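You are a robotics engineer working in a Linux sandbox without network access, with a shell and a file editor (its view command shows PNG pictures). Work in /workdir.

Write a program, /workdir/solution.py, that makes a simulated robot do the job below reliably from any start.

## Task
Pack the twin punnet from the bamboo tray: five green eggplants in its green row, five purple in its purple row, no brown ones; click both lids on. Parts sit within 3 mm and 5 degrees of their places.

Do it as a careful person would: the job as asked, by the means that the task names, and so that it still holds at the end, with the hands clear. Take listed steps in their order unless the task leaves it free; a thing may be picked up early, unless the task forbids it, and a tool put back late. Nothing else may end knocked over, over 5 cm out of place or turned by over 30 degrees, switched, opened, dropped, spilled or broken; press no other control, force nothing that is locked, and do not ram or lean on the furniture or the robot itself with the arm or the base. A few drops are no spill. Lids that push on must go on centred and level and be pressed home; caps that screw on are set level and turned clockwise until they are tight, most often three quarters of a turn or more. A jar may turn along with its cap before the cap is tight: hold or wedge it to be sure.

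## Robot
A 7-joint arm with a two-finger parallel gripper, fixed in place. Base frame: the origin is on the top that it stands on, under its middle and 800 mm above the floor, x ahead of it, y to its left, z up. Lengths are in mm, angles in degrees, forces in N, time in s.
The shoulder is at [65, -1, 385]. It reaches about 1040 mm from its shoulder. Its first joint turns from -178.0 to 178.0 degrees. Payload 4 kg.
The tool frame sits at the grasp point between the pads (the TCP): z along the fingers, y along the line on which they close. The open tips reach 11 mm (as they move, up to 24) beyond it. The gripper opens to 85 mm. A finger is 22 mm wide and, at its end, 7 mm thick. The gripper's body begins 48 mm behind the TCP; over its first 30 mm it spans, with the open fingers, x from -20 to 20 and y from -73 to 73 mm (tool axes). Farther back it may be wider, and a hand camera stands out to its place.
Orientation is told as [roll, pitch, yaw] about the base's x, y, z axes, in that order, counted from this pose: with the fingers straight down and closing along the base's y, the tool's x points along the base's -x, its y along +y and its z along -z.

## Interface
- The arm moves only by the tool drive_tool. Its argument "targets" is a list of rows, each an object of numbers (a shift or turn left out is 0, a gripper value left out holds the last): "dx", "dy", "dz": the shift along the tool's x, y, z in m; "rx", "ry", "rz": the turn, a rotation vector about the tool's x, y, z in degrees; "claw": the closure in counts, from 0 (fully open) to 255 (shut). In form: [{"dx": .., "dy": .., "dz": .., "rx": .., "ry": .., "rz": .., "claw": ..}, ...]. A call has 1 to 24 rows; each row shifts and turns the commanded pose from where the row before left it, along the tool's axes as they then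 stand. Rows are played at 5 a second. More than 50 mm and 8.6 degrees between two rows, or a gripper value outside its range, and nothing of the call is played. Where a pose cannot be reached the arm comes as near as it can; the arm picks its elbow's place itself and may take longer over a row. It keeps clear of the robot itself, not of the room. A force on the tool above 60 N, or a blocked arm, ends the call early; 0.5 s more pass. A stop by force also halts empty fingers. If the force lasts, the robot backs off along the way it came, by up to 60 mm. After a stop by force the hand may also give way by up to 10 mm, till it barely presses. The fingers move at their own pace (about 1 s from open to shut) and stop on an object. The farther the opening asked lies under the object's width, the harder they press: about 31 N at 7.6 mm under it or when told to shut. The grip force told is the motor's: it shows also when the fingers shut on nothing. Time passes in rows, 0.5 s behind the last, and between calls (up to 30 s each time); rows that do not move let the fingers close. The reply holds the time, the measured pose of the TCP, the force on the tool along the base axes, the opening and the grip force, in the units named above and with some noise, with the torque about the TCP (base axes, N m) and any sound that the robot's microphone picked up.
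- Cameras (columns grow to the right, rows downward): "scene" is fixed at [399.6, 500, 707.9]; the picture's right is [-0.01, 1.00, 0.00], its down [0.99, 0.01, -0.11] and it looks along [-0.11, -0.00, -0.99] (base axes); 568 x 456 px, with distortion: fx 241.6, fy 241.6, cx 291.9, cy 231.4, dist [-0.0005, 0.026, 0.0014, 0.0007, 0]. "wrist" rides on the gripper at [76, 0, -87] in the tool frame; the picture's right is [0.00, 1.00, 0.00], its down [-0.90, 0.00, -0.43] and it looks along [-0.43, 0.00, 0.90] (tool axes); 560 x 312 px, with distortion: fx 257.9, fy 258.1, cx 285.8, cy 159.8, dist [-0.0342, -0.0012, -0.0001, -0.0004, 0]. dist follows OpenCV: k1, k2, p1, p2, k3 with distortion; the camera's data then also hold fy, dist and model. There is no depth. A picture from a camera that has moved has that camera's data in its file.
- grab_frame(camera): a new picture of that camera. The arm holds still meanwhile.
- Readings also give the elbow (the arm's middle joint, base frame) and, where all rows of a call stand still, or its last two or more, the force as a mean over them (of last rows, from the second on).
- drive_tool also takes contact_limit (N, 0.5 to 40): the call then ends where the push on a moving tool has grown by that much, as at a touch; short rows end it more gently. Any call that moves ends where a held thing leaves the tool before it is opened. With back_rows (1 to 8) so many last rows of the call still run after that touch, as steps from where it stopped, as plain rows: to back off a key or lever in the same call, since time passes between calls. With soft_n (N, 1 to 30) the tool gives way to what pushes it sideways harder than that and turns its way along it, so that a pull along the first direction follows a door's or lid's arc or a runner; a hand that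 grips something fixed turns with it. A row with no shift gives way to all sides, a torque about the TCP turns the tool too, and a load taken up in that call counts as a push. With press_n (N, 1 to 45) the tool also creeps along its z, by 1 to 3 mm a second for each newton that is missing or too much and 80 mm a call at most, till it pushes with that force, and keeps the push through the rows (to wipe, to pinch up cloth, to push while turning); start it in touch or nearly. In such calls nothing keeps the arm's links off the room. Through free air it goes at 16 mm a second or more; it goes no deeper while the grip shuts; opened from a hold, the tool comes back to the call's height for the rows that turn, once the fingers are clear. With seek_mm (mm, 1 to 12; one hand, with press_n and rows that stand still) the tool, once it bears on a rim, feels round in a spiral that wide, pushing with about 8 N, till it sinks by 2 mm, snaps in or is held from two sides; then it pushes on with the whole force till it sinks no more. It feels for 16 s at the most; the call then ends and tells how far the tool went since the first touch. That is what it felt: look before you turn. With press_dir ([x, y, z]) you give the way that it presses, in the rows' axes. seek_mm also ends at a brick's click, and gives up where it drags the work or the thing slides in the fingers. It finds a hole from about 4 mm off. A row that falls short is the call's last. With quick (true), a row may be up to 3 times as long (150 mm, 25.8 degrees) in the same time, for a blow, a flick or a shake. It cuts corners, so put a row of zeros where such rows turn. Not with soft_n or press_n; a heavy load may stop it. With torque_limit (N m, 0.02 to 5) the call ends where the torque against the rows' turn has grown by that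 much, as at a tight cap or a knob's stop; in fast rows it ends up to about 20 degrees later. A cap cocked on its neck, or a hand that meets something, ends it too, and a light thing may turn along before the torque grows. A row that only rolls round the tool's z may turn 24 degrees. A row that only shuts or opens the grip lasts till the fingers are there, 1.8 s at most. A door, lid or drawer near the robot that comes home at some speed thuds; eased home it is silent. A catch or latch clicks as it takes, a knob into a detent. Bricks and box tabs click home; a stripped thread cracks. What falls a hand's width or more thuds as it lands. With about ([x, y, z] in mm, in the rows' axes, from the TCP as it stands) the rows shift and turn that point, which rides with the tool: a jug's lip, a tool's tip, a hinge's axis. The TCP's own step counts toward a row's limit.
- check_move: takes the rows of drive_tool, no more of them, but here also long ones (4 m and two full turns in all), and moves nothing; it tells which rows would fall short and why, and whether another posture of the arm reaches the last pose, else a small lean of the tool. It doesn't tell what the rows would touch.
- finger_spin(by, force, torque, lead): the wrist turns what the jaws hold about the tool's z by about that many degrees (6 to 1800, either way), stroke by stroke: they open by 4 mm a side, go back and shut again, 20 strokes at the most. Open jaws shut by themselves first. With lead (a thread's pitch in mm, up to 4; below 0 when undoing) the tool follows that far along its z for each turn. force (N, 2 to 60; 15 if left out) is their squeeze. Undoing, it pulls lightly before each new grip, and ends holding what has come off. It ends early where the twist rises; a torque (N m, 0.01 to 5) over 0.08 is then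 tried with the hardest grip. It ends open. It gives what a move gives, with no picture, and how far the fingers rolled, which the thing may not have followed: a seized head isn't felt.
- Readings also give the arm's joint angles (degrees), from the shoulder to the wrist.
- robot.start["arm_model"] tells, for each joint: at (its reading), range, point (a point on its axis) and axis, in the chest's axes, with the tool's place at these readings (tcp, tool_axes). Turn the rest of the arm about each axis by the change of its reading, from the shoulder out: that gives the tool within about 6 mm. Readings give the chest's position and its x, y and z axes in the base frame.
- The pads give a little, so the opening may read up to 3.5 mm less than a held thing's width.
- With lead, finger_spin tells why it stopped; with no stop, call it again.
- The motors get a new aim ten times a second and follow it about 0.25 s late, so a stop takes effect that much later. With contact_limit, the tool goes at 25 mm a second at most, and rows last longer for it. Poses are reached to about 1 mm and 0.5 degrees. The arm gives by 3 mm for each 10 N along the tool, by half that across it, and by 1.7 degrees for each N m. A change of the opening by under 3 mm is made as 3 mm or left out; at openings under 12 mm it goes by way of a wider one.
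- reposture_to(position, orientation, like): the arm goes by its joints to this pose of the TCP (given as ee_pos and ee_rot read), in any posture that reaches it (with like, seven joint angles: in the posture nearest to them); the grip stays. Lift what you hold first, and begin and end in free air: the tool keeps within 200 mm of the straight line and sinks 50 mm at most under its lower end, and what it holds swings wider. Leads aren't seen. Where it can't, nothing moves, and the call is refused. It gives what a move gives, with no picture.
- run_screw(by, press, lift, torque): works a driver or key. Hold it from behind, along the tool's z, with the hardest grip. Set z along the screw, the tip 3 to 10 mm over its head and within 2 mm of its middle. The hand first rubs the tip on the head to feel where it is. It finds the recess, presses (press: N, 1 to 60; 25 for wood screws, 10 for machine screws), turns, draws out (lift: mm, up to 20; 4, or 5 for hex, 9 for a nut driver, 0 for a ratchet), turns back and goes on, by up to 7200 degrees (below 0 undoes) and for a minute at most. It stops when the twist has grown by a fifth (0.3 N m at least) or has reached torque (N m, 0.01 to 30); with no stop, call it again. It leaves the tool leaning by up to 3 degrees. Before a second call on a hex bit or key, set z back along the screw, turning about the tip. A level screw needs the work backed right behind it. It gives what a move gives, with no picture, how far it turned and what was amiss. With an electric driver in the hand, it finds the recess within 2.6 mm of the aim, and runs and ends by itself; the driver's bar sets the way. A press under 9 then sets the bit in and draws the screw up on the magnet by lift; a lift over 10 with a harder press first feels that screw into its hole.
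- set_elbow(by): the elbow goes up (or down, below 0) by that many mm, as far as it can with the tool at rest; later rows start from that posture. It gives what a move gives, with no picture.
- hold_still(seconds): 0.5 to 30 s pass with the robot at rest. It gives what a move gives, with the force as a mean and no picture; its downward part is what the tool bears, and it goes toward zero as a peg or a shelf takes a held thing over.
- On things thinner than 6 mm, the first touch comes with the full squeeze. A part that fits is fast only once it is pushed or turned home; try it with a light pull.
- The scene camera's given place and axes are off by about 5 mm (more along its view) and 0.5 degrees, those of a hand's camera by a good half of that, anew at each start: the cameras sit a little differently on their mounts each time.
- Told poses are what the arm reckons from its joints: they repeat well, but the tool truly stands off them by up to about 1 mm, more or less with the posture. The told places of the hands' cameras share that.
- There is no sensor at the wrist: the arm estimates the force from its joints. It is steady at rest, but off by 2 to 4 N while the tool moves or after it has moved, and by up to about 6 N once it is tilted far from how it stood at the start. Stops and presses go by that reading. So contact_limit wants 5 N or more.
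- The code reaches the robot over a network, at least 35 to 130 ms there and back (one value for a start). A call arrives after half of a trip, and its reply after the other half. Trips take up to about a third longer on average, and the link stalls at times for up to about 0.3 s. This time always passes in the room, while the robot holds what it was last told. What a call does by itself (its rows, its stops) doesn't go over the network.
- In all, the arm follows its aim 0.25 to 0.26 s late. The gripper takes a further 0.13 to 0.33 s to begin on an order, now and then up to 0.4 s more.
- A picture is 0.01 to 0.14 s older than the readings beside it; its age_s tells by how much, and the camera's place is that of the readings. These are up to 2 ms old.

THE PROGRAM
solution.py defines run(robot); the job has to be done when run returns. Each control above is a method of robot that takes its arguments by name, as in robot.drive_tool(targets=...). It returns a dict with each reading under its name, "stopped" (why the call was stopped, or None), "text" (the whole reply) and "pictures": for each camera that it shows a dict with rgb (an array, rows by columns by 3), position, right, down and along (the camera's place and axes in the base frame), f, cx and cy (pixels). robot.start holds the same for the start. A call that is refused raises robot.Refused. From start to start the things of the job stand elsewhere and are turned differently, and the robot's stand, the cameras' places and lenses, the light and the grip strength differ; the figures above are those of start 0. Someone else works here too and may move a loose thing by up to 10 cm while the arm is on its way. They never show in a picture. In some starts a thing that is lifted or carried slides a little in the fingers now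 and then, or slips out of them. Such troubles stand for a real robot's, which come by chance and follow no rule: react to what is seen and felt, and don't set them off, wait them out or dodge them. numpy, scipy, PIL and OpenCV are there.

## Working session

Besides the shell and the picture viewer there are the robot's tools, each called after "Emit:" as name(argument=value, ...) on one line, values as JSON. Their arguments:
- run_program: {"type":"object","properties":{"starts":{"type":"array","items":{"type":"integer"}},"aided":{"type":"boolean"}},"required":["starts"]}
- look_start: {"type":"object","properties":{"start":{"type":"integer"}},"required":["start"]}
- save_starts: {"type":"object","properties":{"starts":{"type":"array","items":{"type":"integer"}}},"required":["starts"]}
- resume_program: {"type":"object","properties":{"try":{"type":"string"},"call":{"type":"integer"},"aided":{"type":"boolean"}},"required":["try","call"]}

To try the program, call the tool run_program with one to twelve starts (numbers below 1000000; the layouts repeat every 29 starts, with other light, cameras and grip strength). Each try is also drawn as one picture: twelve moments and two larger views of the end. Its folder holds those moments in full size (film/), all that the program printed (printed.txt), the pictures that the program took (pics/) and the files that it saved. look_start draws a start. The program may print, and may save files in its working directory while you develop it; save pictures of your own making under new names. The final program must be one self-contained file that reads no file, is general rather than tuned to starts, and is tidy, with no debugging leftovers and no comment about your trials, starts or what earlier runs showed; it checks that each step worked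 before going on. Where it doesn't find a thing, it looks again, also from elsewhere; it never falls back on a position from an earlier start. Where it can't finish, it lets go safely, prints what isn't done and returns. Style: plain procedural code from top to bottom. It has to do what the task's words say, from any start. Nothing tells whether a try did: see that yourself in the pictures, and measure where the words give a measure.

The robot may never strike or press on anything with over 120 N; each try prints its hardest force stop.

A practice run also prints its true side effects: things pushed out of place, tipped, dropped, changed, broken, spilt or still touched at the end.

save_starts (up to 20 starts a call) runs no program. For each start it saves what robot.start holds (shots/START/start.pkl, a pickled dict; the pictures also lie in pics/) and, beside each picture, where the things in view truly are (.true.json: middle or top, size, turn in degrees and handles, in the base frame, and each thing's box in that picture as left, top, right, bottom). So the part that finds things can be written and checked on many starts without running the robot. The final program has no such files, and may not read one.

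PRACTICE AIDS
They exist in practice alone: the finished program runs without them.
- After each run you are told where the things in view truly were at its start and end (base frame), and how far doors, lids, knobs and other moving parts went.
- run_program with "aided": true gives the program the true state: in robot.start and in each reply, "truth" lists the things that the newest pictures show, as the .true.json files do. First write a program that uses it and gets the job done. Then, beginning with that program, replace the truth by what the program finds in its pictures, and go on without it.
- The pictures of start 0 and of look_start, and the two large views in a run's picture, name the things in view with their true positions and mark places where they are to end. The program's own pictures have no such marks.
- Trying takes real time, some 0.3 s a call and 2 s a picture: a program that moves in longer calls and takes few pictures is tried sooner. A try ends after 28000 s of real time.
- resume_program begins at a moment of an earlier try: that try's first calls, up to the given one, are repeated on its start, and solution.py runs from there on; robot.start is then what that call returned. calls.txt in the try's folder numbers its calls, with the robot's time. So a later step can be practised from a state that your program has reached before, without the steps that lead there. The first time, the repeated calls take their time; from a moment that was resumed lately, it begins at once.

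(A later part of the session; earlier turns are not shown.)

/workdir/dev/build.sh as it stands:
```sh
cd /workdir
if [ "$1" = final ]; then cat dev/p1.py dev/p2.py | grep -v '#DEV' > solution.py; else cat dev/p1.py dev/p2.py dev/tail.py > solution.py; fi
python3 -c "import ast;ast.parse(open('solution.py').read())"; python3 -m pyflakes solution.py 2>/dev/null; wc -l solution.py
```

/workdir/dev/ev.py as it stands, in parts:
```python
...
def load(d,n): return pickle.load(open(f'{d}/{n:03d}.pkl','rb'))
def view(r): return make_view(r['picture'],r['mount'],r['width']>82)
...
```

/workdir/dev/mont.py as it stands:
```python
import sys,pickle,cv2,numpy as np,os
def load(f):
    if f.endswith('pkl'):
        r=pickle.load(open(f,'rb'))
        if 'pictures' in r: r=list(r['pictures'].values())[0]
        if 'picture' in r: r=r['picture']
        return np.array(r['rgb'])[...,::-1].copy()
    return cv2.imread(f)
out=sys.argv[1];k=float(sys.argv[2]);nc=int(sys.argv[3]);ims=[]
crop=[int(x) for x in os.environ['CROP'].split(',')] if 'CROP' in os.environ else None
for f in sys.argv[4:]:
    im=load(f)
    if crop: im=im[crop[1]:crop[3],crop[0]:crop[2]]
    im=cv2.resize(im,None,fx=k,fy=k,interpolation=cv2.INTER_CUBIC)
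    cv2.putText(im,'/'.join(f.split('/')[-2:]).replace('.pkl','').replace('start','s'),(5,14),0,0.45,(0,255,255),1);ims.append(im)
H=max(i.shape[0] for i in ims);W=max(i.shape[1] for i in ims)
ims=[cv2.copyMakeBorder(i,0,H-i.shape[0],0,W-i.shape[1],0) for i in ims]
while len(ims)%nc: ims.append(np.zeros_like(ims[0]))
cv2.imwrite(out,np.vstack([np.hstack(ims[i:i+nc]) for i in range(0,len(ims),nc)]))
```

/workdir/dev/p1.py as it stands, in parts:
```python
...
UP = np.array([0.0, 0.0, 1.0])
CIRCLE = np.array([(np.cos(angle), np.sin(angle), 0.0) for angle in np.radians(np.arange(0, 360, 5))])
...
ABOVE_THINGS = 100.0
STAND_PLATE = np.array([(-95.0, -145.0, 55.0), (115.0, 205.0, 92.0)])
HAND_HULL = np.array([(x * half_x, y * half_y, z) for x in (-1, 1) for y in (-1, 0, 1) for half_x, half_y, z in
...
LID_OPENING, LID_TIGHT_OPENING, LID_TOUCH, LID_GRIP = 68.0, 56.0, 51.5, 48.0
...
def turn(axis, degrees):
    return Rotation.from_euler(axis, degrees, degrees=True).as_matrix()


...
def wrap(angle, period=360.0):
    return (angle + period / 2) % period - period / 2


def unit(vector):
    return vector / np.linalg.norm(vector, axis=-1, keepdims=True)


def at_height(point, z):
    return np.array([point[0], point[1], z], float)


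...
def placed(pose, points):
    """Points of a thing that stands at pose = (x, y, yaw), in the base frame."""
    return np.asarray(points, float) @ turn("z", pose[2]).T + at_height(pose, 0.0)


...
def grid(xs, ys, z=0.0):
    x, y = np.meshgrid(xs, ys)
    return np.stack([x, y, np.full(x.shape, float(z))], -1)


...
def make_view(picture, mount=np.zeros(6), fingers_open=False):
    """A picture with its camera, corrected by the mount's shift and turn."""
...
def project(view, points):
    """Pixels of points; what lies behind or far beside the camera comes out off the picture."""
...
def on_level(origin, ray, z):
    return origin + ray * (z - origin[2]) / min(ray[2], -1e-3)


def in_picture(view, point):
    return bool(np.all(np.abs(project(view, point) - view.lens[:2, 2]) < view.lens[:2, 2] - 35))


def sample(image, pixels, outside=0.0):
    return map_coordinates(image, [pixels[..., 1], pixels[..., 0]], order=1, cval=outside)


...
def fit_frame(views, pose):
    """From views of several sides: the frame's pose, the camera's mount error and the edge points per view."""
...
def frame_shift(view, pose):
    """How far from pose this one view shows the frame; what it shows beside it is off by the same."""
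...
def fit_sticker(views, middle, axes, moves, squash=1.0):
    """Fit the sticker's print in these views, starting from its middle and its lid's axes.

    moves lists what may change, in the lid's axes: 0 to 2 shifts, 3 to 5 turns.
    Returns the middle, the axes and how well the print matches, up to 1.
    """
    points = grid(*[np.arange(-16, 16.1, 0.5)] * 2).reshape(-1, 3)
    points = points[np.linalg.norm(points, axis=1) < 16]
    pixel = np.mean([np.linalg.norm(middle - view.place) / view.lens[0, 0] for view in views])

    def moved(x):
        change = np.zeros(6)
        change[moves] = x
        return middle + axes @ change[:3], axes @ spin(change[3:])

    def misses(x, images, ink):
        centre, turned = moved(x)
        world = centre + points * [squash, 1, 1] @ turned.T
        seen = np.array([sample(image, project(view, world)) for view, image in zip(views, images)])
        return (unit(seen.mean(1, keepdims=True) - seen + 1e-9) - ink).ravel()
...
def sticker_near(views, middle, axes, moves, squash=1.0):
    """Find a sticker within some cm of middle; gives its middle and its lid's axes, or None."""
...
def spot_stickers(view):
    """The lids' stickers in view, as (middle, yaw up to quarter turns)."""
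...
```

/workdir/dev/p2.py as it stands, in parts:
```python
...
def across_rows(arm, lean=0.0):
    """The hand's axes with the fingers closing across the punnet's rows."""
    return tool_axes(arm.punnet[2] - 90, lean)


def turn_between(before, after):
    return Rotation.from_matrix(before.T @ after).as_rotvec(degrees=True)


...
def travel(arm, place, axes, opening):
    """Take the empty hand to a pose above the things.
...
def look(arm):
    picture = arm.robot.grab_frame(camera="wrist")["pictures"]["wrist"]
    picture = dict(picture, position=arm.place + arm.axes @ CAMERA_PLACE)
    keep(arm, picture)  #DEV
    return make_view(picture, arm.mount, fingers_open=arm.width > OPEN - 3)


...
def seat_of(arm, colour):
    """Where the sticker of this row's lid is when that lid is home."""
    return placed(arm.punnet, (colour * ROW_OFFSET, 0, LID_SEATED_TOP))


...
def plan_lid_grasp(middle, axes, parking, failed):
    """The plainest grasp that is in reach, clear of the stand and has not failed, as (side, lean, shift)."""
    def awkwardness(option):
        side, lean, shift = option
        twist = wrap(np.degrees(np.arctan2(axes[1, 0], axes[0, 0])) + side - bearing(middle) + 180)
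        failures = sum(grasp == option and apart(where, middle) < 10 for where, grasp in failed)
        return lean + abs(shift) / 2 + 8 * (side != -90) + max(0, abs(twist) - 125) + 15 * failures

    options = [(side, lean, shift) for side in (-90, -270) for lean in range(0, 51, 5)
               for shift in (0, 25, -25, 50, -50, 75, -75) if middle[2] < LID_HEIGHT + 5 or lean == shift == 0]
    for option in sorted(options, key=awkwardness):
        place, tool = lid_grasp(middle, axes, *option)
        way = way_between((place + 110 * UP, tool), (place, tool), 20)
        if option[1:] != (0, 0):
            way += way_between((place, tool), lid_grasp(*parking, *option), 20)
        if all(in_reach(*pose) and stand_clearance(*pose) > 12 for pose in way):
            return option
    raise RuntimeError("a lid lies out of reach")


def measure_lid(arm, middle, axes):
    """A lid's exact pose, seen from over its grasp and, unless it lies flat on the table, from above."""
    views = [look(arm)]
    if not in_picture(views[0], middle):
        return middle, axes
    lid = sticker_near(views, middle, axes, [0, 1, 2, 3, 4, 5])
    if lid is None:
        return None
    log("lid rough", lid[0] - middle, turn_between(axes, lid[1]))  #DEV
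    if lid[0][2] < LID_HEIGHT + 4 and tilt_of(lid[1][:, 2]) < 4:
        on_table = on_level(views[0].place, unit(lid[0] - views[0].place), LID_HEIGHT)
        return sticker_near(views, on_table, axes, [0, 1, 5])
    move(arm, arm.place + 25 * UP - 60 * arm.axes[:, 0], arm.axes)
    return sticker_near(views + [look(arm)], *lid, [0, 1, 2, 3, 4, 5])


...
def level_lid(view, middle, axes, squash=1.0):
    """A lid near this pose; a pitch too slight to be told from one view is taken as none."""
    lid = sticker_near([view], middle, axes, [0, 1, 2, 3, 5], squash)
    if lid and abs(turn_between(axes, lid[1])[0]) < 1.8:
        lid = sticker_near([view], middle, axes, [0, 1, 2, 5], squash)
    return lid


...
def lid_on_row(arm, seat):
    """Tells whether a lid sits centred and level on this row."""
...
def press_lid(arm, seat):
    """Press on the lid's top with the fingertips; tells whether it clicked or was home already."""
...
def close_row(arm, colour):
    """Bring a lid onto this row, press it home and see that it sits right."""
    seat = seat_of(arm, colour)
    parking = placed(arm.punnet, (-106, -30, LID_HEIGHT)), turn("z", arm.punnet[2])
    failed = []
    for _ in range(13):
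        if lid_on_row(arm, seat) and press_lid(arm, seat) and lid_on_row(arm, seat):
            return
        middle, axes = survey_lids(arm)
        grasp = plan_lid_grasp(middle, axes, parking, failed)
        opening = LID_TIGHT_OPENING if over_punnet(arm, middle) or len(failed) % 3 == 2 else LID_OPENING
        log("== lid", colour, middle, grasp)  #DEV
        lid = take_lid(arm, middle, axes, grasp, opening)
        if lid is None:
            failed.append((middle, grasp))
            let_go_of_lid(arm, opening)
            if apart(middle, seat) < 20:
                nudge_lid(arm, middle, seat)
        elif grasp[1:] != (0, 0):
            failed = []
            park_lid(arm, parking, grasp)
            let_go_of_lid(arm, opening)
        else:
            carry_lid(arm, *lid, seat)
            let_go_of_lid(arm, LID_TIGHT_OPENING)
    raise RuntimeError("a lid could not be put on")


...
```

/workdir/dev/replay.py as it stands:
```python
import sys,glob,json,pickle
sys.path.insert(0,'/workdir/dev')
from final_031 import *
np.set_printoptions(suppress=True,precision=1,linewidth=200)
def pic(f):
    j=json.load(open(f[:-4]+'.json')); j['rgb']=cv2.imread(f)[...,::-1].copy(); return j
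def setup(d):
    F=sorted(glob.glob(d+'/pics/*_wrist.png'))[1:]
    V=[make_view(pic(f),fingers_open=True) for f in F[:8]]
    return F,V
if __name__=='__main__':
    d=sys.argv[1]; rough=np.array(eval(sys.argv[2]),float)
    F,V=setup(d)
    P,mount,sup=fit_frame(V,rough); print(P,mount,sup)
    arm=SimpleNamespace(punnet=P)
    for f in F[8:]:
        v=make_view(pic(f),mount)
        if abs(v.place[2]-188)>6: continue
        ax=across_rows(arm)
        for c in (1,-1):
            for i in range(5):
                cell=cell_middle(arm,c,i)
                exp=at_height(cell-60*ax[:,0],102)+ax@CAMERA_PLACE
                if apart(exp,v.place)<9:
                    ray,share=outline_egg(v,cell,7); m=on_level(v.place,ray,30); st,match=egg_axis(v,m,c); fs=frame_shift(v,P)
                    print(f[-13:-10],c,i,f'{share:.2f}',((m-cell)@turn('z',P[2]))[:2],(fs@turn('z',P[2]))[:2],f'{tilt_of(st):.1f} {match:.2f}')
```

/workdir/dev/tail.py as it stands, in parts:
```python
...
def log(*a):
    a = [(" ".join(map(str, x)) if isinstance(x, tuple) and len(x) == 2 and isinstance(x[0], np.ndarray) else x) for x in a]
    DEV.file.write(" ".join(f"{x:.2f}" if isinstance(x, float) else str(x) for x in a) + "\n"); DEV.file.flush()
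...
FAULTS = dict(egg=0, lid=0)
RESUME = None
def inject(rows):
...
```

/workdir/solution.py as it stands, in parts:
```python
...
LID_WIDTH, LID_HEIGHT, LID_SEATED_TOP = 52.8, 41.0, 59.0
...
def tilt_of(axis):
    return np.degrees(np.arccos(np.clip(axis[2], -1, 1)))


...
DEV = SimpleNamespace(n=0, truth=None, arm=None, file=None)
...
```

View /workdir/dev/a.png

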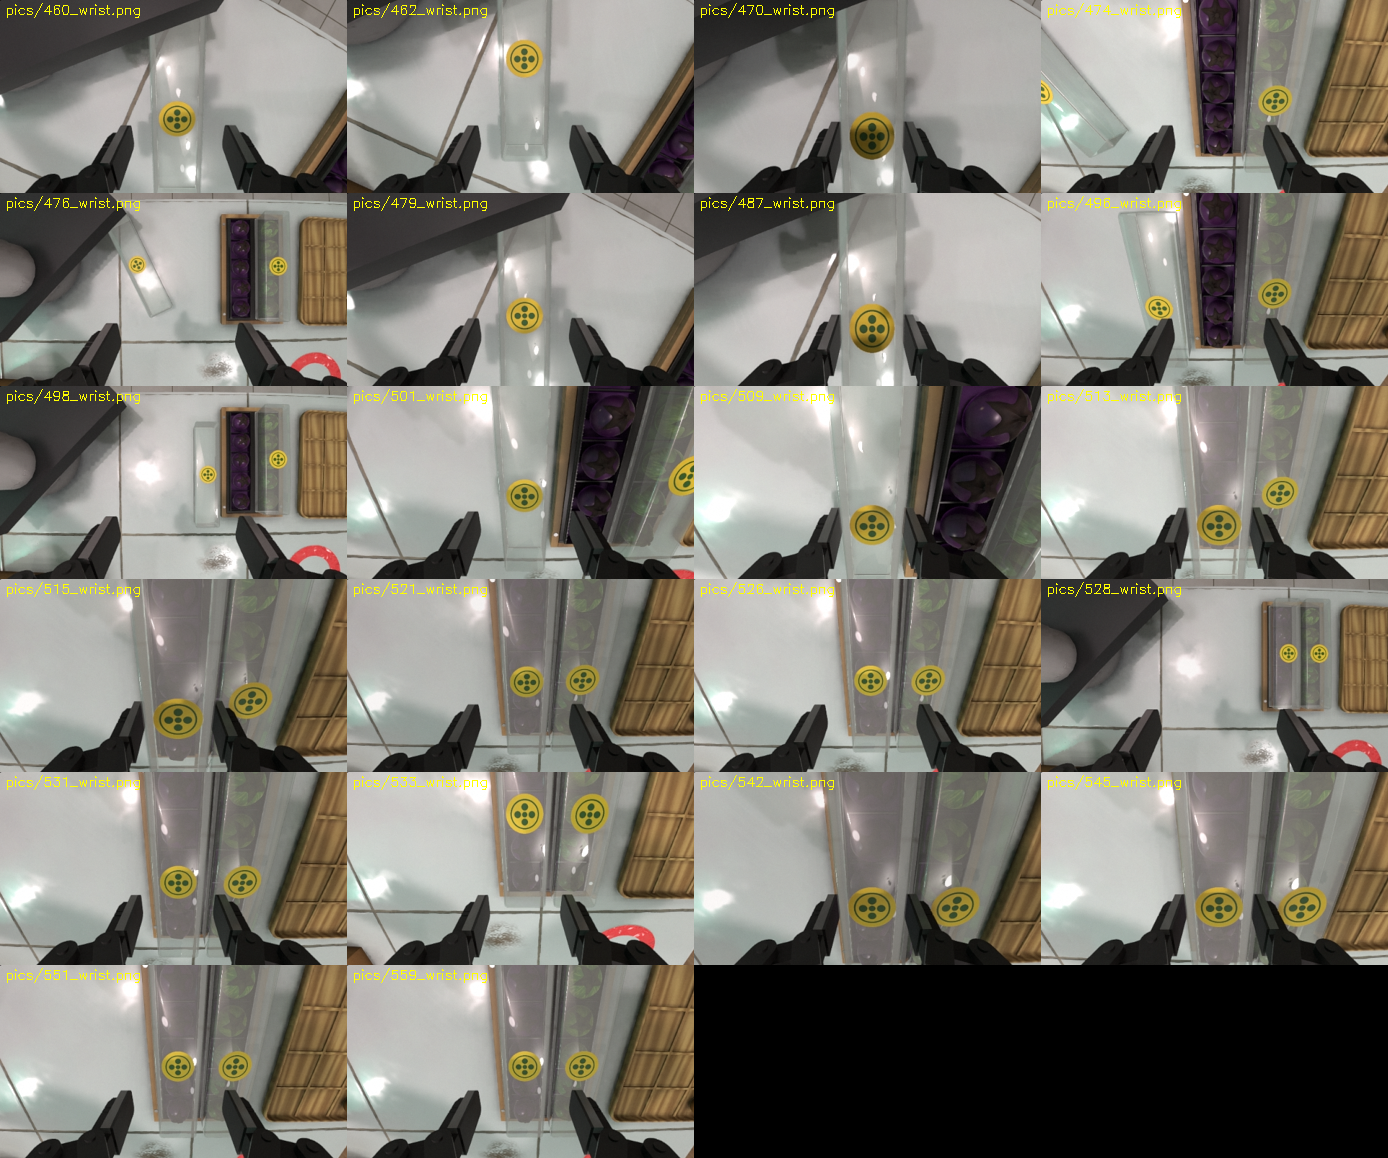

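```bash
cd /workdir/dev && cat > l170.py <<'EOF'
from replay import *
d='/workdir/runs/031_start170'
F,V=setup(d);P,mount,sup=fit_frame(V,np.array([379,333,45.]));arm=SimpleNamespace(punnet=P)
L=turn('z',P[2])
for n,c,h,sq in ((437,1,50,.92),(439,1,22,.92),(447,1,0,1),(453,1,0,1),(513,-1,50,.92),(515,-1,22,.92),(521,-1,0,1),(526,-1,0,1),(531,-1,0,1),(542,-1,0,.92),(545,-1,16,.92),(551,-1,0,1),(559,-1,0,1)):
    v=make_view(pic(f'{d}/pics/{n}_wrist.png'),mount)
    seat=seat_of(arm,c)
    lid=sticker_near([v],seat+h*UP,L,[0,1,2,3,4,5],sq)
    lid2=level_lid(v,seat+h*UP,L,sq)
    f=lambda lid: lid and ((lid[0]-seat)@L,turn_between(L,lid[1]))
    print(n,v.place[2].round(1),f(lid),f(lid2),(frame_shift(v,P)@L)[:2])
EOF
python3 l170.py; sed -n 455,510p ../runs/031_start170/calls.txt | tr '\n' ';'; python3 show170.py 341 382 474 496 509
```

```text
437 199.9 (array([ 0.4, -2.2, 47.1]), array([-1.9, -0. ,  0.1])) (array([ 0.4, -2.2, 47.1]), array([-1.9,  0. ,  0.1])) [0.2 0. ]
439 172.0 (array([ 1.1,  6.3, 29.8]), array([ 5.1, -0. ,  0.1])) (array([ 1.1,  6.3, 29.8]), array([ 5.1, -0. ,  0.1])) [ 0. -0.]
447 213.8 (array([ 0.1, -0.1,  1.5]), array([ 0.9,  0.3, -0. ])) (array([ 0.1, -0.4,  0.7]), array([0. , 0. , 0.1])) [-0.1  0.2]
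453 213.7 (array([-0.9, -0.2,  0. ]), array([0.7, 0.5, 0. ])) (array([-0.9, -0.5, -0.6]), array([0. , 0. , 0.2])) [0.  0.4]
513 199.7 (array([ 0.1, -2.5, 46.7]), array([-2.3,  0.1, -0.1])) (array([ 0.1, -2.4, 46.8]), array([-2.2, -0. , -0.1])) [0.2 0.2]
515 171.3 (array([ 0.5,  4.5, 27.8]), array([ 4. ,  0.1, -0.8])) (array([ 0.5,  4.5, 27.8]), array([ 4. ,  0. , -0.7])) [-0.8  0.5]
521 213.8 (array([ 1.9, -1. ,  1.9]), array([-1.2,  2.8, -0.4])) (array([ 1.9, -0.7,  2.5]), array([0. , 0. , 0.2])) [-0.1  0.1]
526 213.1 (array([-1. , -2. , -3.7]), array([-1.9,  0.4, -0.4])) (array([-1. , -2. , -3.7]), array([-1.9,  0. , -0.3])) [-0.2  0.4]
531 193.2 (array([-0.9, -1.7, -2.9]), array([-1.3,  0.3, -0.2])) (array([-0.9, -1.3, -2.1]), array([ 0. ,  0. , -0.1])) [-0.1  0.4]
542 155.8 (array([-0.2,  3.9,  6.2]), array([ 4.9, -0. , -0.1])) (array([-0.2,  3.9,  6.2]), array([ 4.9,  0. , -0.1])) [0.3 0. ]
545 170.4 (array([ 0.4,  4.3, 22. ]), array([ 3.8, -0.2, -0.1])) (array([ 0.4,  4.2, 21.9]), array([ 3.8,  0. , -0.1])) [-0.2 -0. ]
551 213.9 (array([ 0.3, -2.4, -3. ]), array([-1.1,  0.4, -0.3])) (array([ 0.3, -2.1, -2.3]), array([ 0. ,  0. , -0.2])) [-0.   0.4]
559 214.6 (array([ 0.4, -1.9, -2.9]), array([-1.4,  0.4, -0.4])) (array([ 0.4, -1.5, -2. ]), array([ 0. ,  0. , -0.3])) [-0.3  0.4]
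455 608.4 s drive_tool;456 610.3 s drive_tool;457 611.6 s drive_tool;458 612.5 s drive_tool;459 613.3 s drive_tool;460 614.2 s drive_tool;461 614.3 s grab_frame;462 616.0 s drive_tool;463 617.4 s drive_tool;464 617.5 s grab_frame;465 619.5 s drive_tool;466 619.6 s grab_frame;467 622.3 s drive_tool;468 623.2 s drive_tool;469 624.6 s drive_tool;470 626.9 s drive_tool;471 628.4 s drive_tool;472 628.5 s grab_frame;473 630.7 s drive_tool;474 633.5 s drive_tool;475 634.5 s drive_tool;476 636.1 s drive_tool;477 636.2 s grab_frame;478 638.3 s drive_tool;479 638.5 s grab_frame;480 641.0 s drive_tool;481 642.4 s drive_tool;482 642.6 s grab_frame;483 644.0 s drive_tool;484 644.1 s grab_frame;485 646.2 s drive_tool;486 649.0 s drive_tool;487 649.9 s drive_tool;488 651.5 s drive_tool;489 652.9 s drive_tool;490 653.8 s drive_tool;491 654.6 s drive_tool;492 654.8 s grab_frame;493 655.9 s drive_tool;494 656.9 s drive_tool;495 657.0 s grab_frame;496 659.3 s drive_tool;497 660.1 s drive_tool;498 661.4 s drive_tool;499 663.6 s drive_tool;500 665.2 s drive_tool;501 665.4 s grab_frame;502 667.0 s drive_tool;503 669.6 s drive_tool;504 670.7 s drive_tool;505 673.6 s drive_tool;506 674.6 s drive_tool;507 675.7 s drive_tool;508 676.7 s drive_tool;509 676.9 s grab_frame;510 678.7 s drive_tool;
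```

View /workdir/dev/a.png

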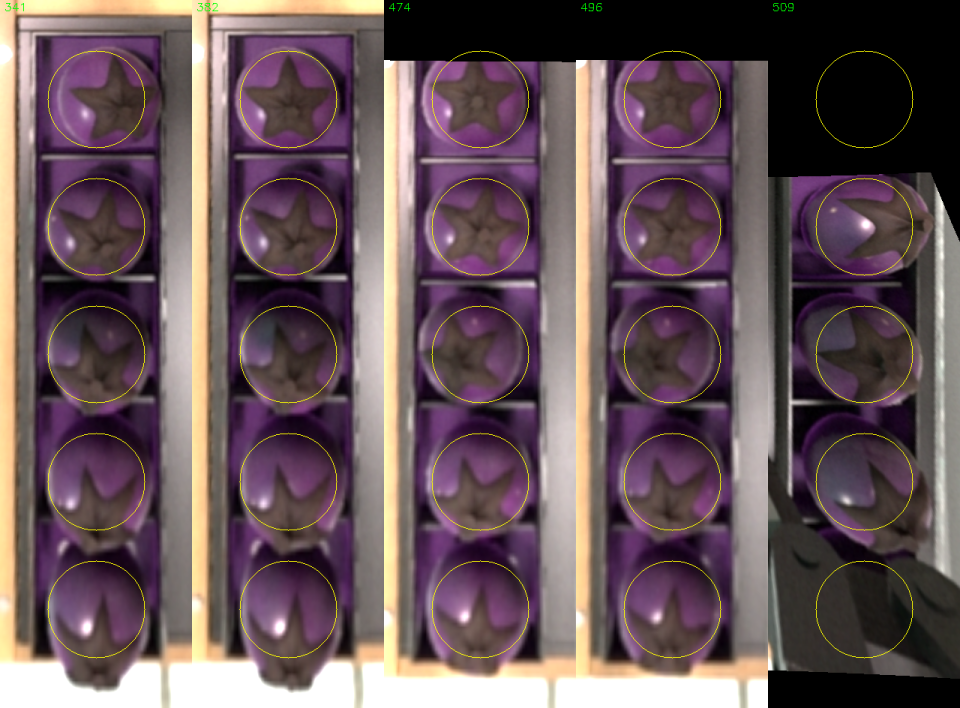

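```bash
cd /workdir/dev && python3 show170.py 384 386 400 402 404 417 420 422 424 437 439 447 453 && python3 -c "
import cv2
a=cv2.imread('a.png');cv2.imwrite('a.png',cv2.resize(a[130:600],None,fx=.62,fy=.62,interpolation=cv2.INTER_AREA))"
cd ..; python3 - <<'EOF'
import glob,re,numpy as np
np.set_printoptions(suppress=True,precision=1,linewidth=200)
pre=[];post=[]
for f in sorted(glob.glob('runs/0[23]*/log.txt')):
    L=open(f).read().splitlines(); snap=False
    for l in L:
        if l.startswith('  ## heard') and ('snap' in l or 'click' in l): snap=True
        if l.startswith('lid on row'):
            n=re.findall(r'-?\d+\.\d*',l)
            if len(n)==6: (post if snap else pre).append((f,np.array(n,float)))
            elif snap: print('None after snap',f)
            snap=False
for name,A in (('pre',pre),('post',post)):
    X=np.array([a for f,a in A]);print(name,len(X),'median',np.median(X,0),'p5',np.percentile(X,5,0),'p95',np.percentile(X,95,0))
    for f,a in A:
        if np.linalg.norm(a[:3])>(3.3 if name=='pre' else 2.5) or np.linalg.norm(a[3:])>2.2: print('  ',f[5:-8],a)
EOF
```

```text
pre 105 median [ 0.7 -0.7  1.3  0.   0.   0. ] p5 [-0.6 -1.7  0.8  0.   0.  -0.2] p95 [9.8 0.2 3.1 0.  0.  2.1]
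   020_start119 [12.7 -9.8  3.1  0.   0.   0.9]
   020_start122 [-9.9 -6.5  5.6  2.4  0.  -1.1]
   020_start126 [11.1 -5.5  4.2  0.   0.   2.2]
   020_start126 [10.4 -4.8  4.2  0.   0.   1.9]
   021_start126 [ 9.5 -0.8  2.7  0.   0.   2.1]
   021_start126 [ 9.4 -1.1  2.1  0.   0.   2. ]
   021_start126 [ 9.8 -0.9  2.4  0.   0.   2. ]
   021_start126 [ 9.8 -1.   2.5  0.   0.   1.8]
   021_start126 [ 9.7 -0.8  2.3  0.   0.   2. ]
   021_start126 [ 9.  -0.6  2.6  0.   0.   1.8]
   021_start126 [ 9.7 -0.4  2.7  0.   0.   2.1]
   021_start126 [ 9.8 -1.2  1.6 -1.8 -0.   2. ]
   021_start126 [ 9.3 -0.5  3.   0.   0.   2. ]
   021_start126 [ 9.7 -0.4  2.6  0.   0.   1.9]
   021_start126 [ 9.4 -0.6  2.1  0.   0.   1.8]
   021_start126 [ 9.7 -0.7  2.   0.   0.   1.9]
   023_start126 [ 9.3 -1.   2.6  0.   0.   2.2]
   023_start126 [ 8.9 -1.2  2.7  0.   0.   2.1]
   023_start126 [ 9.2 -1.2  2.4  0.   0.   2.1]
   023_start126 [ 8.8 -1.4  2.9  0.   0.   2.2]
   023_start126 [ 8.6 -1.5  2.7  0.   0.   2.1]
   023_start126 [ 8.2 -1.3  3.   0.   0.   2.3]
   023_start126 [ 8.  -1.1  2.5  0.   0.   2. ]
   023_start126 [ 8.1 -1.3  2.9  0.   0.   2.1]
   023_start126 [ 8.6 -1.5  2.8  0.   0.   2. ]
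   023_start126 [ 8.5 -0.9  2.7  0.   0.   1.7]
   023_start126 [ 7.5 -1.3  2.7  0.   0.   2.1]
   023_start126 [ 7.7 -1.   3.   0.   0.   1.9]
   023_start126 [ 8.1 -0.8  2.5  0.   0.   1.6]
   024_start126 [ 9.3 -1.   2.6  0.   0.   2.2]
   029_start155 [0.  2.9 5.4 0.  0.  0. ]
   032_start170 [ 0.3 -0.7  3.6  0.   0.  -0.2]
post 74 median [ 0.6 -0.3  0.   0.   0.   0. ] p5 [-0.1 -1.2 -0.5  0.   0.  -0.2] p95 [1.1 0.1 0.4 0.  0.  0.1]
```

View /workdir/dev/a.png

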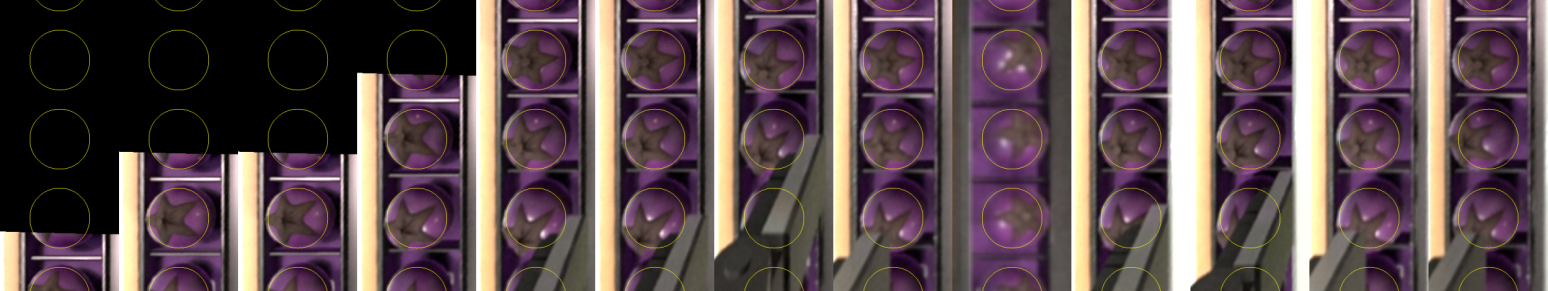

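```bash
cd /workdir/dev && cp p1.py p1_031.py && cp p2.py p2_031.py && python3 - <<'EOF'
s=open('p1.py').read()
s=s.replace('''def in_picture(view, point):
    return bool(np.all(np.abs(project(view, point) - view.lens[:2, 2]) < view.lens[:2, 2] - 35))
''','''def behind_stand(view, points):
    """Tells which of these points the stand's plate hides from the camera."""
    faces = np.array([(corner - points) / (view.place - points + 1e-9) for corner in STAND_PLATE])
    return np.maximum(faces.min(0).max(-1), 0) < faces.max(0).min(-1)


def in_sight(view, point):
    in_picture = np.all(np.abs(project(view, point) - view.lens[:2, 2]) < view.lens[:2, 2] - 35)
    return in_picture and not behind_stand(view, point)
''')
s=s.replace('''    points = points[np.linalg.norm(points, axis=1) < 16]
    pixel =''','''    points = points[np.linalg.norm(points, axis=1) < 16]
    hidden = np.any([behind_stand(view, middle + points @ axes.T) for view in views], axis=0)
    if hidden.mean() < 0.7:
        points = points[~hidden]
    pixel =''')
open('p1.py','w').write(s)
s=open('p2.py').read()
s=s.replace('in_picture(','in_sight(')
open('p2.py','w').write(s)
EOF
grep -n "def lid_on_row" -A10 p2.py; cat > occ.py <<'EOF'
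from ev import *
d='/workdir/runs/032_start165'
true=np.array([119.6,135.5,41]);ax=turn('z',42)
ims=[]
for n in (82,83,84,86,88,92):
    r=load(d,n);v=view(r)
    print(n,'spot',[(m,round(y,1)) for m,y in spot_stickers(v)], 'hid',behind_stand(v,true+16*CIRCLE).mean())
    if n in (84,88,92):
        for mv in ([0,1,2,3,4,5],[0,1,5]):
            m,a,match=fit_sticker([v],true+[1,1,0],ax,mv);print('    ',m,Rotation.from_matrix(a).as_rotvec(degrees=True),round(match,2))
    im=v.rgb[...,::-1].astype(np.uint8).copy();im=cv2.resize(np.clip(im*1.5,0,255).astype(np.uint8),None,fx=2,fy=2)
    for z in (55,92):
        P=np.array([(115,y,z) for y in np.linspace(0,205,60)]+[(x,205,z) for x in np.linspace(115,60,20)],float)
        for p in project(v,P): cv2.circle(im,tuple((2*p+.5).astype(int)),1,(0,0,255),-1)
    if n in (82,84): ims.append(im[:400,200:900])
cv2.imwrite('a.png',np.hstack(ims))
EOF
python3 occ.py
```

```text
542:def lid_on_row(arm, seat):
543-    """Tells whether a lid sits centred and level on this row."""
544-    level = turn("z", arm.punnet[2])
545-    travel(arm, seat + 75 * UP, across_rows(arm), LID_OPENING)
546-    lid = level_lid(look(arm), seat, level)
547-    log("lid on row", lid and ((lid[0] - seat) @ level, turn_between(level, lid[1])))  #DEV
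548-    return bool(lid and np.linalg.norm(lid[0] - seat) < 4 and np.linalg.norm(turn_between(level, lid[1])) < 3)
549-
550-
551-def press_lid(arm, seat):
552-    """Press on the lid's top with the fingertips; tells whether it clicked or was home already."""
82 spot [(array([401.3, 354.7,  57.6]), np.float64(45.3))] hid 0.20833333333333334
83 spot [(array([110.5, 129. ,  26.7]), np.float64(40.8))] hid 0.1527777777777778
84 spot [(array([120., 137.,  38.]), np.float64(41.5))] hid 0.2916666666666667
     [119.7 137.4  36.7] [ 2.6 -6.9 39.9] 0.7
     [120.9 135.7  41. ] [ 0.   0.  41.4] 0.68
86 spot [(array([401.3, 354.6,  57.8]), np.float64(45.1))] hid 0.20833333333333334
88 spot [(array([119.7, 137.3,  38.1]), np.float64(41.7))] hid 0.2638888888888889
     [119.6 137.5  37.5] [ 2.  -4.5 40.4] 0.74
     [120.8 135.9  41. ] [ 0.   0.  41.9] 0.72
92 spot [(array([119.7, 137.2,  38.4]), np.float64(41.5))] hid 0.2361111111111111
     [119.5 137.4  37.9] [ 1.4 -2.3 40.8] 0.76
     [120.7 135.8  41. ] [ 0.   0.  41.7] 0.75
```

View /workdir/dev/a.png

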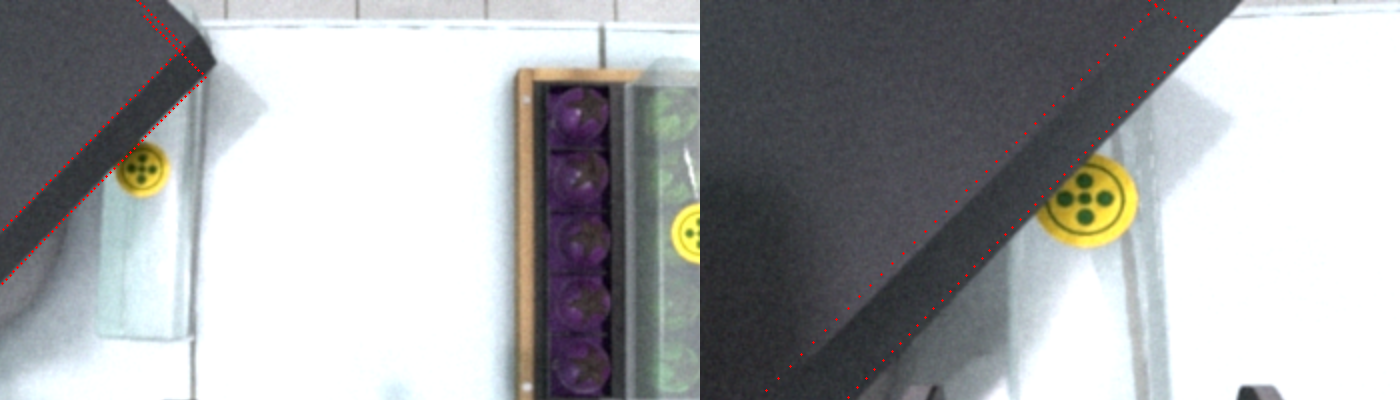

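```bash
cd /workdir/dev && cat > plate.py <<'EOF'
from ev import *
ims=[]
for d in sorted(glob.glob('/workdir/runs/030_start*'))+sorted(glob.glob('/workdir/runs/032_start*')):
    best=None
    for f in sorted(glob.glob(d+'/*.pkl'))[8:]:
        r=pickle.load(open(f,'rb'))
        if r['width']<82 or r['punnet'] is None: continue
        v=view(r); c=np.array([115,205,55.]);p=project(v,c)
        if 30<p[0]<530 and 15<p[1]<180 and (best is None): best=v
    if best is None: continue
    v=best
    G=grid(np.arange(60,150,0.5),np.arange(250,160,-0.5),55);px=project(v,G)
    im=np.clip(np.stack([sample(v.rgb[...,k],px) for k in (2,1,0)],-1)*1.6,0,255).astype(np.uint8).copy()
    cv2.rectangle(im,(-1,90),(110,200),(0,0,255),1);cv2.putText(im,d[-3:],(120,170),0,.5,(0,0,255),1);ims.append(im)
cv2.imwrite('a.png',np.hstack(ims))
EOF
python3 plate.py
```

```text
(no output)
```

View /workdir/dev/a.png

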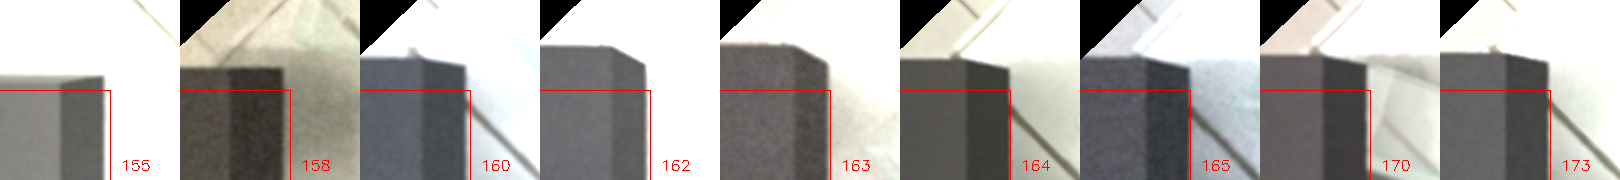

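```bash
cd /workdir/dev && python3 - <<'EOF'
s=open('p1.py').read()
s=s.replace("(115.0, 205.0, 92.0)","(115.0, 218.0, 92.0)")
s=s.replace('''    """Tells which of these points the stand's plate hides from the camera."""
    faces = np.array([(corner - points) / (view.place - points + 1e-9) for corner in STAND_PLATE])
''','''    """Tells which of these points the stand's plate hides from the camera, or nearly so."""
    faces = np.array([(corner - points) / (view.place - points + 1e-9) for corner in STAND_PLATE + [[-4], [4]]])
''')
open('p1.py','w').write(s)
s=open('p2.py').read()
old=s[s.index('def lid_on_row'):s.index('def press_lid')]
new='''def lid_on_row(arm, seat, height=75):
    """Tells whether a lid sits centred and level on this row; one that seems below its seat is on it."""
    level = turn("z", arm.punnet[2])
    travel(arm, seat + height * UP, across_rows(arm), LID_OPENING)
    view = look(arm)
    lid = level_lid(view, seat, level)
    log("lid on row", lid and ((lid[0] - seat) @ level, turn_between(level, lid[1])))  #DEV
    if lid is None:
        return False
    middle = on_level(view.place, unit(lid[0] - view.place), max(lid[0][2], seat[2]))
    return lid[0][2] > seat[2] - 8 and np.linalg.norm(middle - seat) < 4 and np.linalg.norm(turn_between(level, lid[1])) < 3


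'''
new=new.replace('''    if lid is None:
        return False''','''    if lid is None or lid[0][2] < seat[2] - 8:
        return False''').replace("return lid[0][2] > seat[2] - 8 and np","return np").replace("one that seems below its seat is on it","it cannot lie lower than its seat")
s=s.replace(old,new)
s=s.replace("press_lid(arm, seat) and lid_on_row(arm, seat):","press_lid(arm, seat) and (lid_on_row(arm, seat) or lid_on_row(arm, seat, 55)):")
open('p2.py','w').write(s)
EOF
python3 occ.py; cd .. ; sh dev/build.sh final; cp solution.py dev/cur.py; ls shots | wc -l; ls shots/0 shots/0/pics 2>/dev/null | head; cd dev; cat > plans.py <<'EOF'
import glob,json,numpy as np,cur,final_031 as old
seen=set()
def plan(m,mid,ax,P):
    parking=m.placed(P,(-106,-30,41.)),m.turn('z',P[2])
    try: return m.plan_lid_grasp(mid,ax,parking,[])
    except RuntimeError: return None
rng=np.random.default_rng(0);A=[]
for d in sorted(glob.glob('/workdir/shots/*')):
    T=[]
    for f in glob.glob(d+'/pics/*.true.json'):
        j=json.load(open(f));T+=j['things'] if isinstance(j,dict) else j
    pu=[t for t in T if t['name']=='twin punnet']
    if not pu: continue
    P=np.array([*pu[0]['centre'][:2],pu[0]['yaw']+180.])
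    for t in T:
        if 'lid' in t['name'] and 'punnet' in t['name']:
            key=tuple(np.round(t['centre'][:2]))
            if key in seen: continue
            seen.add(key)
            mid=cur.at_height(t['centre'],41);ax=cur.turn('z',P[2]+cur.wrap(t['yaw']-P[2],180))
            A.append((mid,ax,P))
            if np.hypot(*mid[:2])<330:
                a,b=plan(old,mid,ax,P),plan(cur,mid,ax,P)
                if a!=b or b is None: print(d,mid,a,b)
print(len(seen))
n=0;bad=0
for mid,ax,P in A:
    if np.hypot(*mid[:2])>300: continue
    for k in range(4):
        a=rng.uniform(0,6.28);m2=mid+rng.uniform(50,100)*np.array([np.cos(a),np.sin(a),0])
        if m2[0]>150: continue
        b=plan(cur,m2,ax,P);n+=1
        if b is None: bad+=1;print('none',m2.round(),plan(old,m2,ax,P))
print(n,bad)
EOF
timeout 550 python3 plans.py
```

```text
82 spot [(array([112.5, 133.7,  26.6]), np.float64(42.4)), (array([401.3, 354.7,  57.6]), np.float64(45.3))] hid 0.375
83 spot [(array([113.7, 131.2,  31.3]), np.float64(40.9))] hid 0.3472222222222222
84 spot [(array([120.3, 136.4,  39.3]), np.float64(41.0))] hid 0.4027777777777778
     [119.6 137.5  36.6] [ 2.8 -3.5 40.7] 0.84
     [120.8 135.7  41. ] [ 0.   0.  41.8] 0.84
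86 spot [(array([111.8, 133.7,  25.2]), np.float64(41.0)), (array([401.3, 354.6,  57.8]), np.float64(45.1))] hid 0.375
88 spot [(array([120.1, 136.7,  39.4]), np.float64(41.6))] hid 0.4027777777777778
     [119.6 137.5  37.6] [ 1.7 -3.3 41. ] 0.85
     [120.7 135.9  41. ] [ 0.   0.  42.1] 0.85
92 spot [(array([120.1, 136.6,  39.6]), np.float64(41.7))] hid 0.4027777777777778
     [119.  138.3  36.3] [ 2.5 -3.2 40.5] 0.86
     [120.7 135.8  41. ] [ 0.   0.  41.8] 0.85
1104 solution.py
29
shots/0:
pics
start.pkl

shots/0/pics:
000_scene.json
000_scene.png
000_scene.true.json
000_wrist.json
000_wrist.png
/workdir/shots/26 [130. 216.  41.] (-90, 0, 75) (-270, 15, 75)
50
none [120. 166.  41.] None
12 1
```

```bash
cd /workdir && python3 - <<'EOF'
import pickle
r=pickle.load(open('runs/032_start165/080.pkl','rb'))
s=open('dev/p2.py').read()
s=s.replace("for shift in (0, 25, -25, 50, -50, 75, -75) if","for shift in range(-96, 97, 24) if")
s=s.replace("lid[0][2] < LID_HEIGHT + 4 and tilt_of(lid[1][:, 2]) < 4","lid[0][2] < LID_HEIGHT + 4 and tilt_of(lid[1][:, 2]) < 7")
open('dev/p2.py','w').write(s)
t=open('dev/tail.py').read()
t=t.replace("RESUME = None","RESUME = (%s, %s, {1: [], -1: []}, [-1])"%(r['punnet'].tolist(),r['mount'].tolist()))
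open('dev/tail.py','w').write(t)
EOF
sh dev/build.sh final; cp solution.py dev/cur.py; (cd dev; sed -i 's/if a!=b or b is None/if a[1:]!=(0,0) or b[1:]!=(0,0)/' plans.py; timeout 500 python3 plans.py); sh dev/build.sh; sed -n 276,286p runs/032_start165/calls.txt
```

```text
1104 solution.py
/workdir/shots/0 [240. 172.  41.] (-90, 5, 0) (-90, 5, 0)
/workdir/shots/1 [202. 187.  41.] (-90, 15, 0) (-90, 15, 0)
/workdir/shots/11 [245. 116.  41.] (-90, 20, 0) (-90, 20, 0)
/workdir/shots/12 [249. 142.  41.] (-90, 20, 0) (-90, 20, 0)
/workdir/shots/14 [250.  31.  41.] (-270, 25, 0) (-270, 25, 0)
/workdir/shots/16 [265. -37.  41.] (-90, 20, 0) (-90, 20, 0)
/workdir/shots/17 [206.  86.  41.] (-90, 20, 0) (-90, 20, 0)
/workdir/shots/18 [219. 116.  41.] (-90, 25, 0) (-90, 25, 0)
/workdir/shots/2 [273. -47.  41.] (-90, 20, 0) (-90, 20, 0)
/workdir/shots/20 [217. 135.  41.] (-90, 30, 0) (-90, 30, 0)
/workdir/shots/21 [271.  18.  41.] (-270, 15, 0) (-270, 15, 0)
/workdir/shots/23 [247.  58.  41.] (-270, 20, 0) (-270, 20, 0)
/workdir/shots/24 [217. 172.  41.] (-90, 20, 0) (-90, 20, 0)
/workdir/shots/25 [197. 159.  41.] (-90, 15, 0) (-90, 15, 0)
/workdir/shots/26 [130. 216.  41.] (-90, 0, 75) (-90, 0, 96)
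/workdir/shots/27 [215. 142.  41.] (-270, 15, 0) (-270, 15, 0)
/workdir/shots/28 [229. 172.  41.] (-270, 10, 0) (-270, 10, 0)
/workdir/shots/4 [219. 152.  41.] (-90, 20, 0) (-90, 20, 0)
/workdir/shots/44 [213. 180.  41.] (-90, 20, 0) (-90, 20, 0)
/workdir/shots/5 [204. 180.  41.] (-90, 20, 0) (-90, 20, 0)
/workdir/shots/6 [245. 107.  41.] (-90, 20, 0) (-90, 20, 0)
/workdir/shots/7 [270. 126.  41.] (-90, 5, 0) (-90, 5, 0)
/workdir/shots/7 [211.  56.  41.] (-90, 25, 0) (-90, 25, 0)
/workdir/shots/8 [303.  42.  41.] (-90, 0, 25) (-90, 0, 24)
50
12 0
1193 solution.py
276 338.4 s drive_tool
277 339.9 s drive_tool
278 340.0 s grab_frame
279 341.5 s drive_tool
280 343.1 s drive_tool
281 345.3 s drive_tool
282 345.4 s grab_frame
283 347.5 s drive_tool
284 347.7 s grab_frame
285 351.6 s drive_tool
286 351.8 s grab_frame
```

Emit:
resume_program(try="032_start165", call=282, aided=true)

```text
start 165: the program ran to its end; ended at 425 s after 56 calls; force stops 0; side effects: none; picture: runs/033_start165/film.png
truly, at the start (base frame, mm): trimmed eggplant middle [524.0, 550.0, 24.0], turned 14.0 degrees; trimmed eggplant middle [486.0, 510.0, 24.0], turned 154.0 degrees; trimmed eggplant middle [449.0, 467.0, 24.0], turned -21.0 degrees; trimmed eggplant middle [530.0, 471.0, 24.0], turned 48.0 degrees; trimmed eggplant middle [491.0, 428.0, 24.0], turned 40.0 degrees; trimmed eggplant middle [616.0, 472.0, 24.0], turned -101.0 degrees; trimmed eggplant middle [575.0, 431.0, 24.0], turned -48.0 degrees; trimmed eggplant middle [535.0, 384.0, 24.0], turned 126.0 degrees; trimmed eggplant middle [615.0, 391.0, 24.0], turned -161.0 degrees; trimmed eggplant middle [577.0, 349.0, 24.0], turned -135.0 degrees; punnet lid middle [269.0, 257.0, 21.0], turned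 45.0 degrees; punnet lid middle [217.0, 135.0, 21.0], turned -140.0 degrees; twin punnet middle [379.0, 332.0, 18.0], turned -135.0 degrees; bamboo tray middle [552.0, 449.0, 8.0], turned -132.0 degrees; spoiled eggplant middle [571.0, 513.0, 24.0], turned 147.0 degrees
truly, at the end (base frame, mm): trimmed eggplant middle [340.0, 415.0, 31.0], turned 99.0 degrees; trimmed eggplant middle [357.0, 311.0, 31.0], turned 154.0 degrees; trimmed eggplant middle [461.0, 294.0, 31.0], turned -21.0 degrees; trimmed eggplant middle [326.0, 340.0, 31.0], turned 48.0 degrees; trimmed eggplant middle [431.0, 324.0, 31.0], turned 40.0 degrees; trimmed eggplant middle [296.0, 370.0, 31.0], turned -6.0 degrees; trimmed eggplant middle [401.0, 355.0, 31.0], turned -48.0 degrees; trimmed eggplant middle [417.0, 251.0, 31.0], turned 126.0 degrees; trimmed eggplant middle [371.0, 385.0, 31.0], turned -161.0 degrees; trimmed eggplant middle [386.0, 281.0, 31.0], turned -135.0 degrees; punnet lid middle [400.0, 354.0, 39.0], turned 45.0 degrees; punnet lid middle [357.0, 311.0, 39.0], turned -135.0 degrees; twin punnet middle [378.0, 333.0, 18.0], turned -135.0 degrees; bamboo tray middle [552.0, 449.0, 8.0], turned -132.0 degrees; spoiled eggplant middle [571.0, 513.0, 24.0], turned 147.0 degrees; spoiled eggplant middle [655.0, 433.0, 24.0], turned 176.0 degrees
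truly, parts that move: scale needle turns from -60 (shut) to 410 (open) degrees: -0 at the start, -0 to -0 on the way, -0 at the end
```

```bash
cd /workdir && grep "== lid\|stickers\|^lid \|!!\|swing\|heard\|sink" runs/033_start165/log.txt | cut -c1-200; d=runs/033_start165; python3 dev/mont.py dev/a.png 0.6 4 $d/00[0-9].pkl $d/01[0-1].pkl
```

```text
lid on row None
stickers [[-327.0, 48.0, 31.0]]
== lid -1 [120.4 135.7  41. ] (-90, 40, -72)
lid rough [-0.7  1.7 -3.7] [ 0.6 -4.7 -0.4]
lid seen [0.2 0.2 0. ] [0. 0. 1.]
  sink 46.32 [178.7  72.7  46.3] 68.40 [ 0.6 -2.8  2.2] 0 
lid gripped [178.2  72.3  47.2] [52.4, 48.8, 48.8, 48.8] 2.90
  sink 46.32 [386.5 175.5  47. ] 48.80 [ 0.  -1.7  2. ] 0 
lid on row None
stickers [[-106.0, -27.0, 40.0]]
== lid -1 [323.3 237.9  41. ] (-90, 0, 0)
lid rough [1.  0.  0.2] [ 0.4 -0.  -0.1]
lid seen [ 1. -0.  0.] [ 0.   0.  -0.1]
  sink 51.00 [324.1 238.   50.2] 68.00 [ 1.8 -1.2  0.8] 0 
lid gripped [324.  238.   51.4] [56.4, 48.8, 48.8, 48.8] 2.60
lid held 50 [ 0.6 -0.2 49.8] [-0.   0.1  0.2] 48.80 2.60
lid held 22 [ 0.3  0.5 22.8] [ 0.3 -0.1  0.1] 52.80 13.40
  sink 75.00 [357.6 310.6  75.1] 52.80 [ 1.3 -0.8  3.7] 0 
  sink 75.10 [357.5 310.8  75.2] 52.80 [ 1.4 -1.   3.6] 0 
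lid on row [ 0.1 -0.1  1.1] [0.  0.  0.2]
  ## heard: snap
  sink 67.70 [358.3 310.2  83.4] 20.40 [ 2.7 -0.9  3.8] 1 stopped in row 10: the force on the tool changed by as much 
lid on row [-0.1  0.1  0.2] [0.  0.  0.1]
```

View /workdir/dev/a.png

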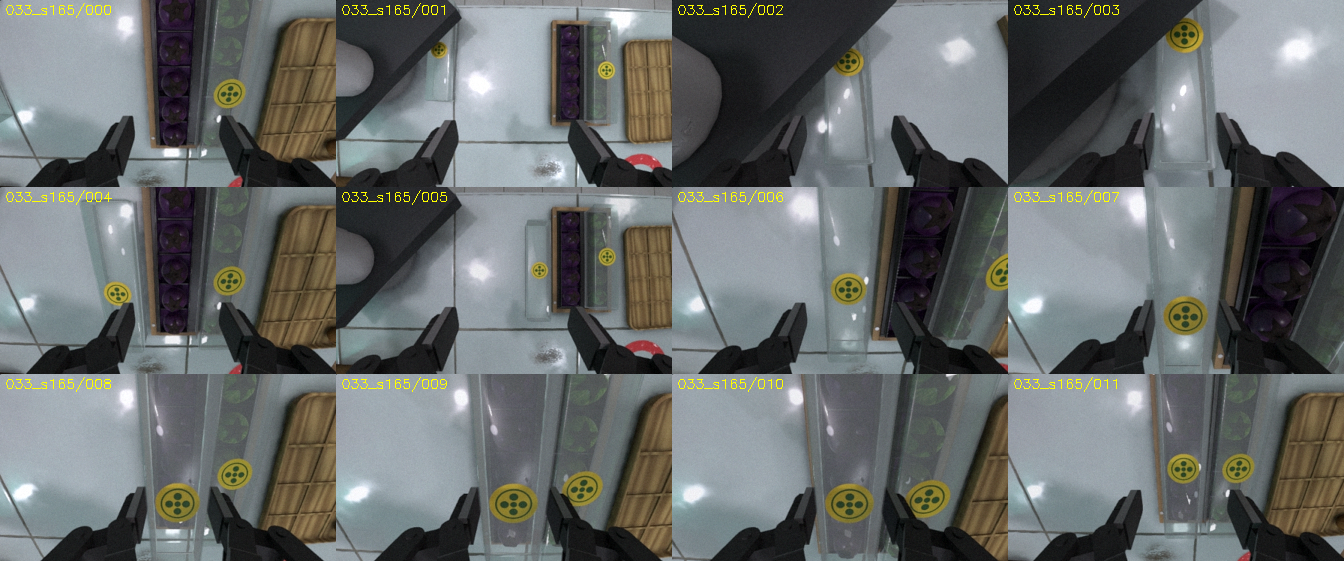

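```bash
cd /workdir && sed -i 's/^RESUME = .*/RESUME = None/' dev/tail.py && sh dev/build.sh
```

```text
1193 solution.py
```

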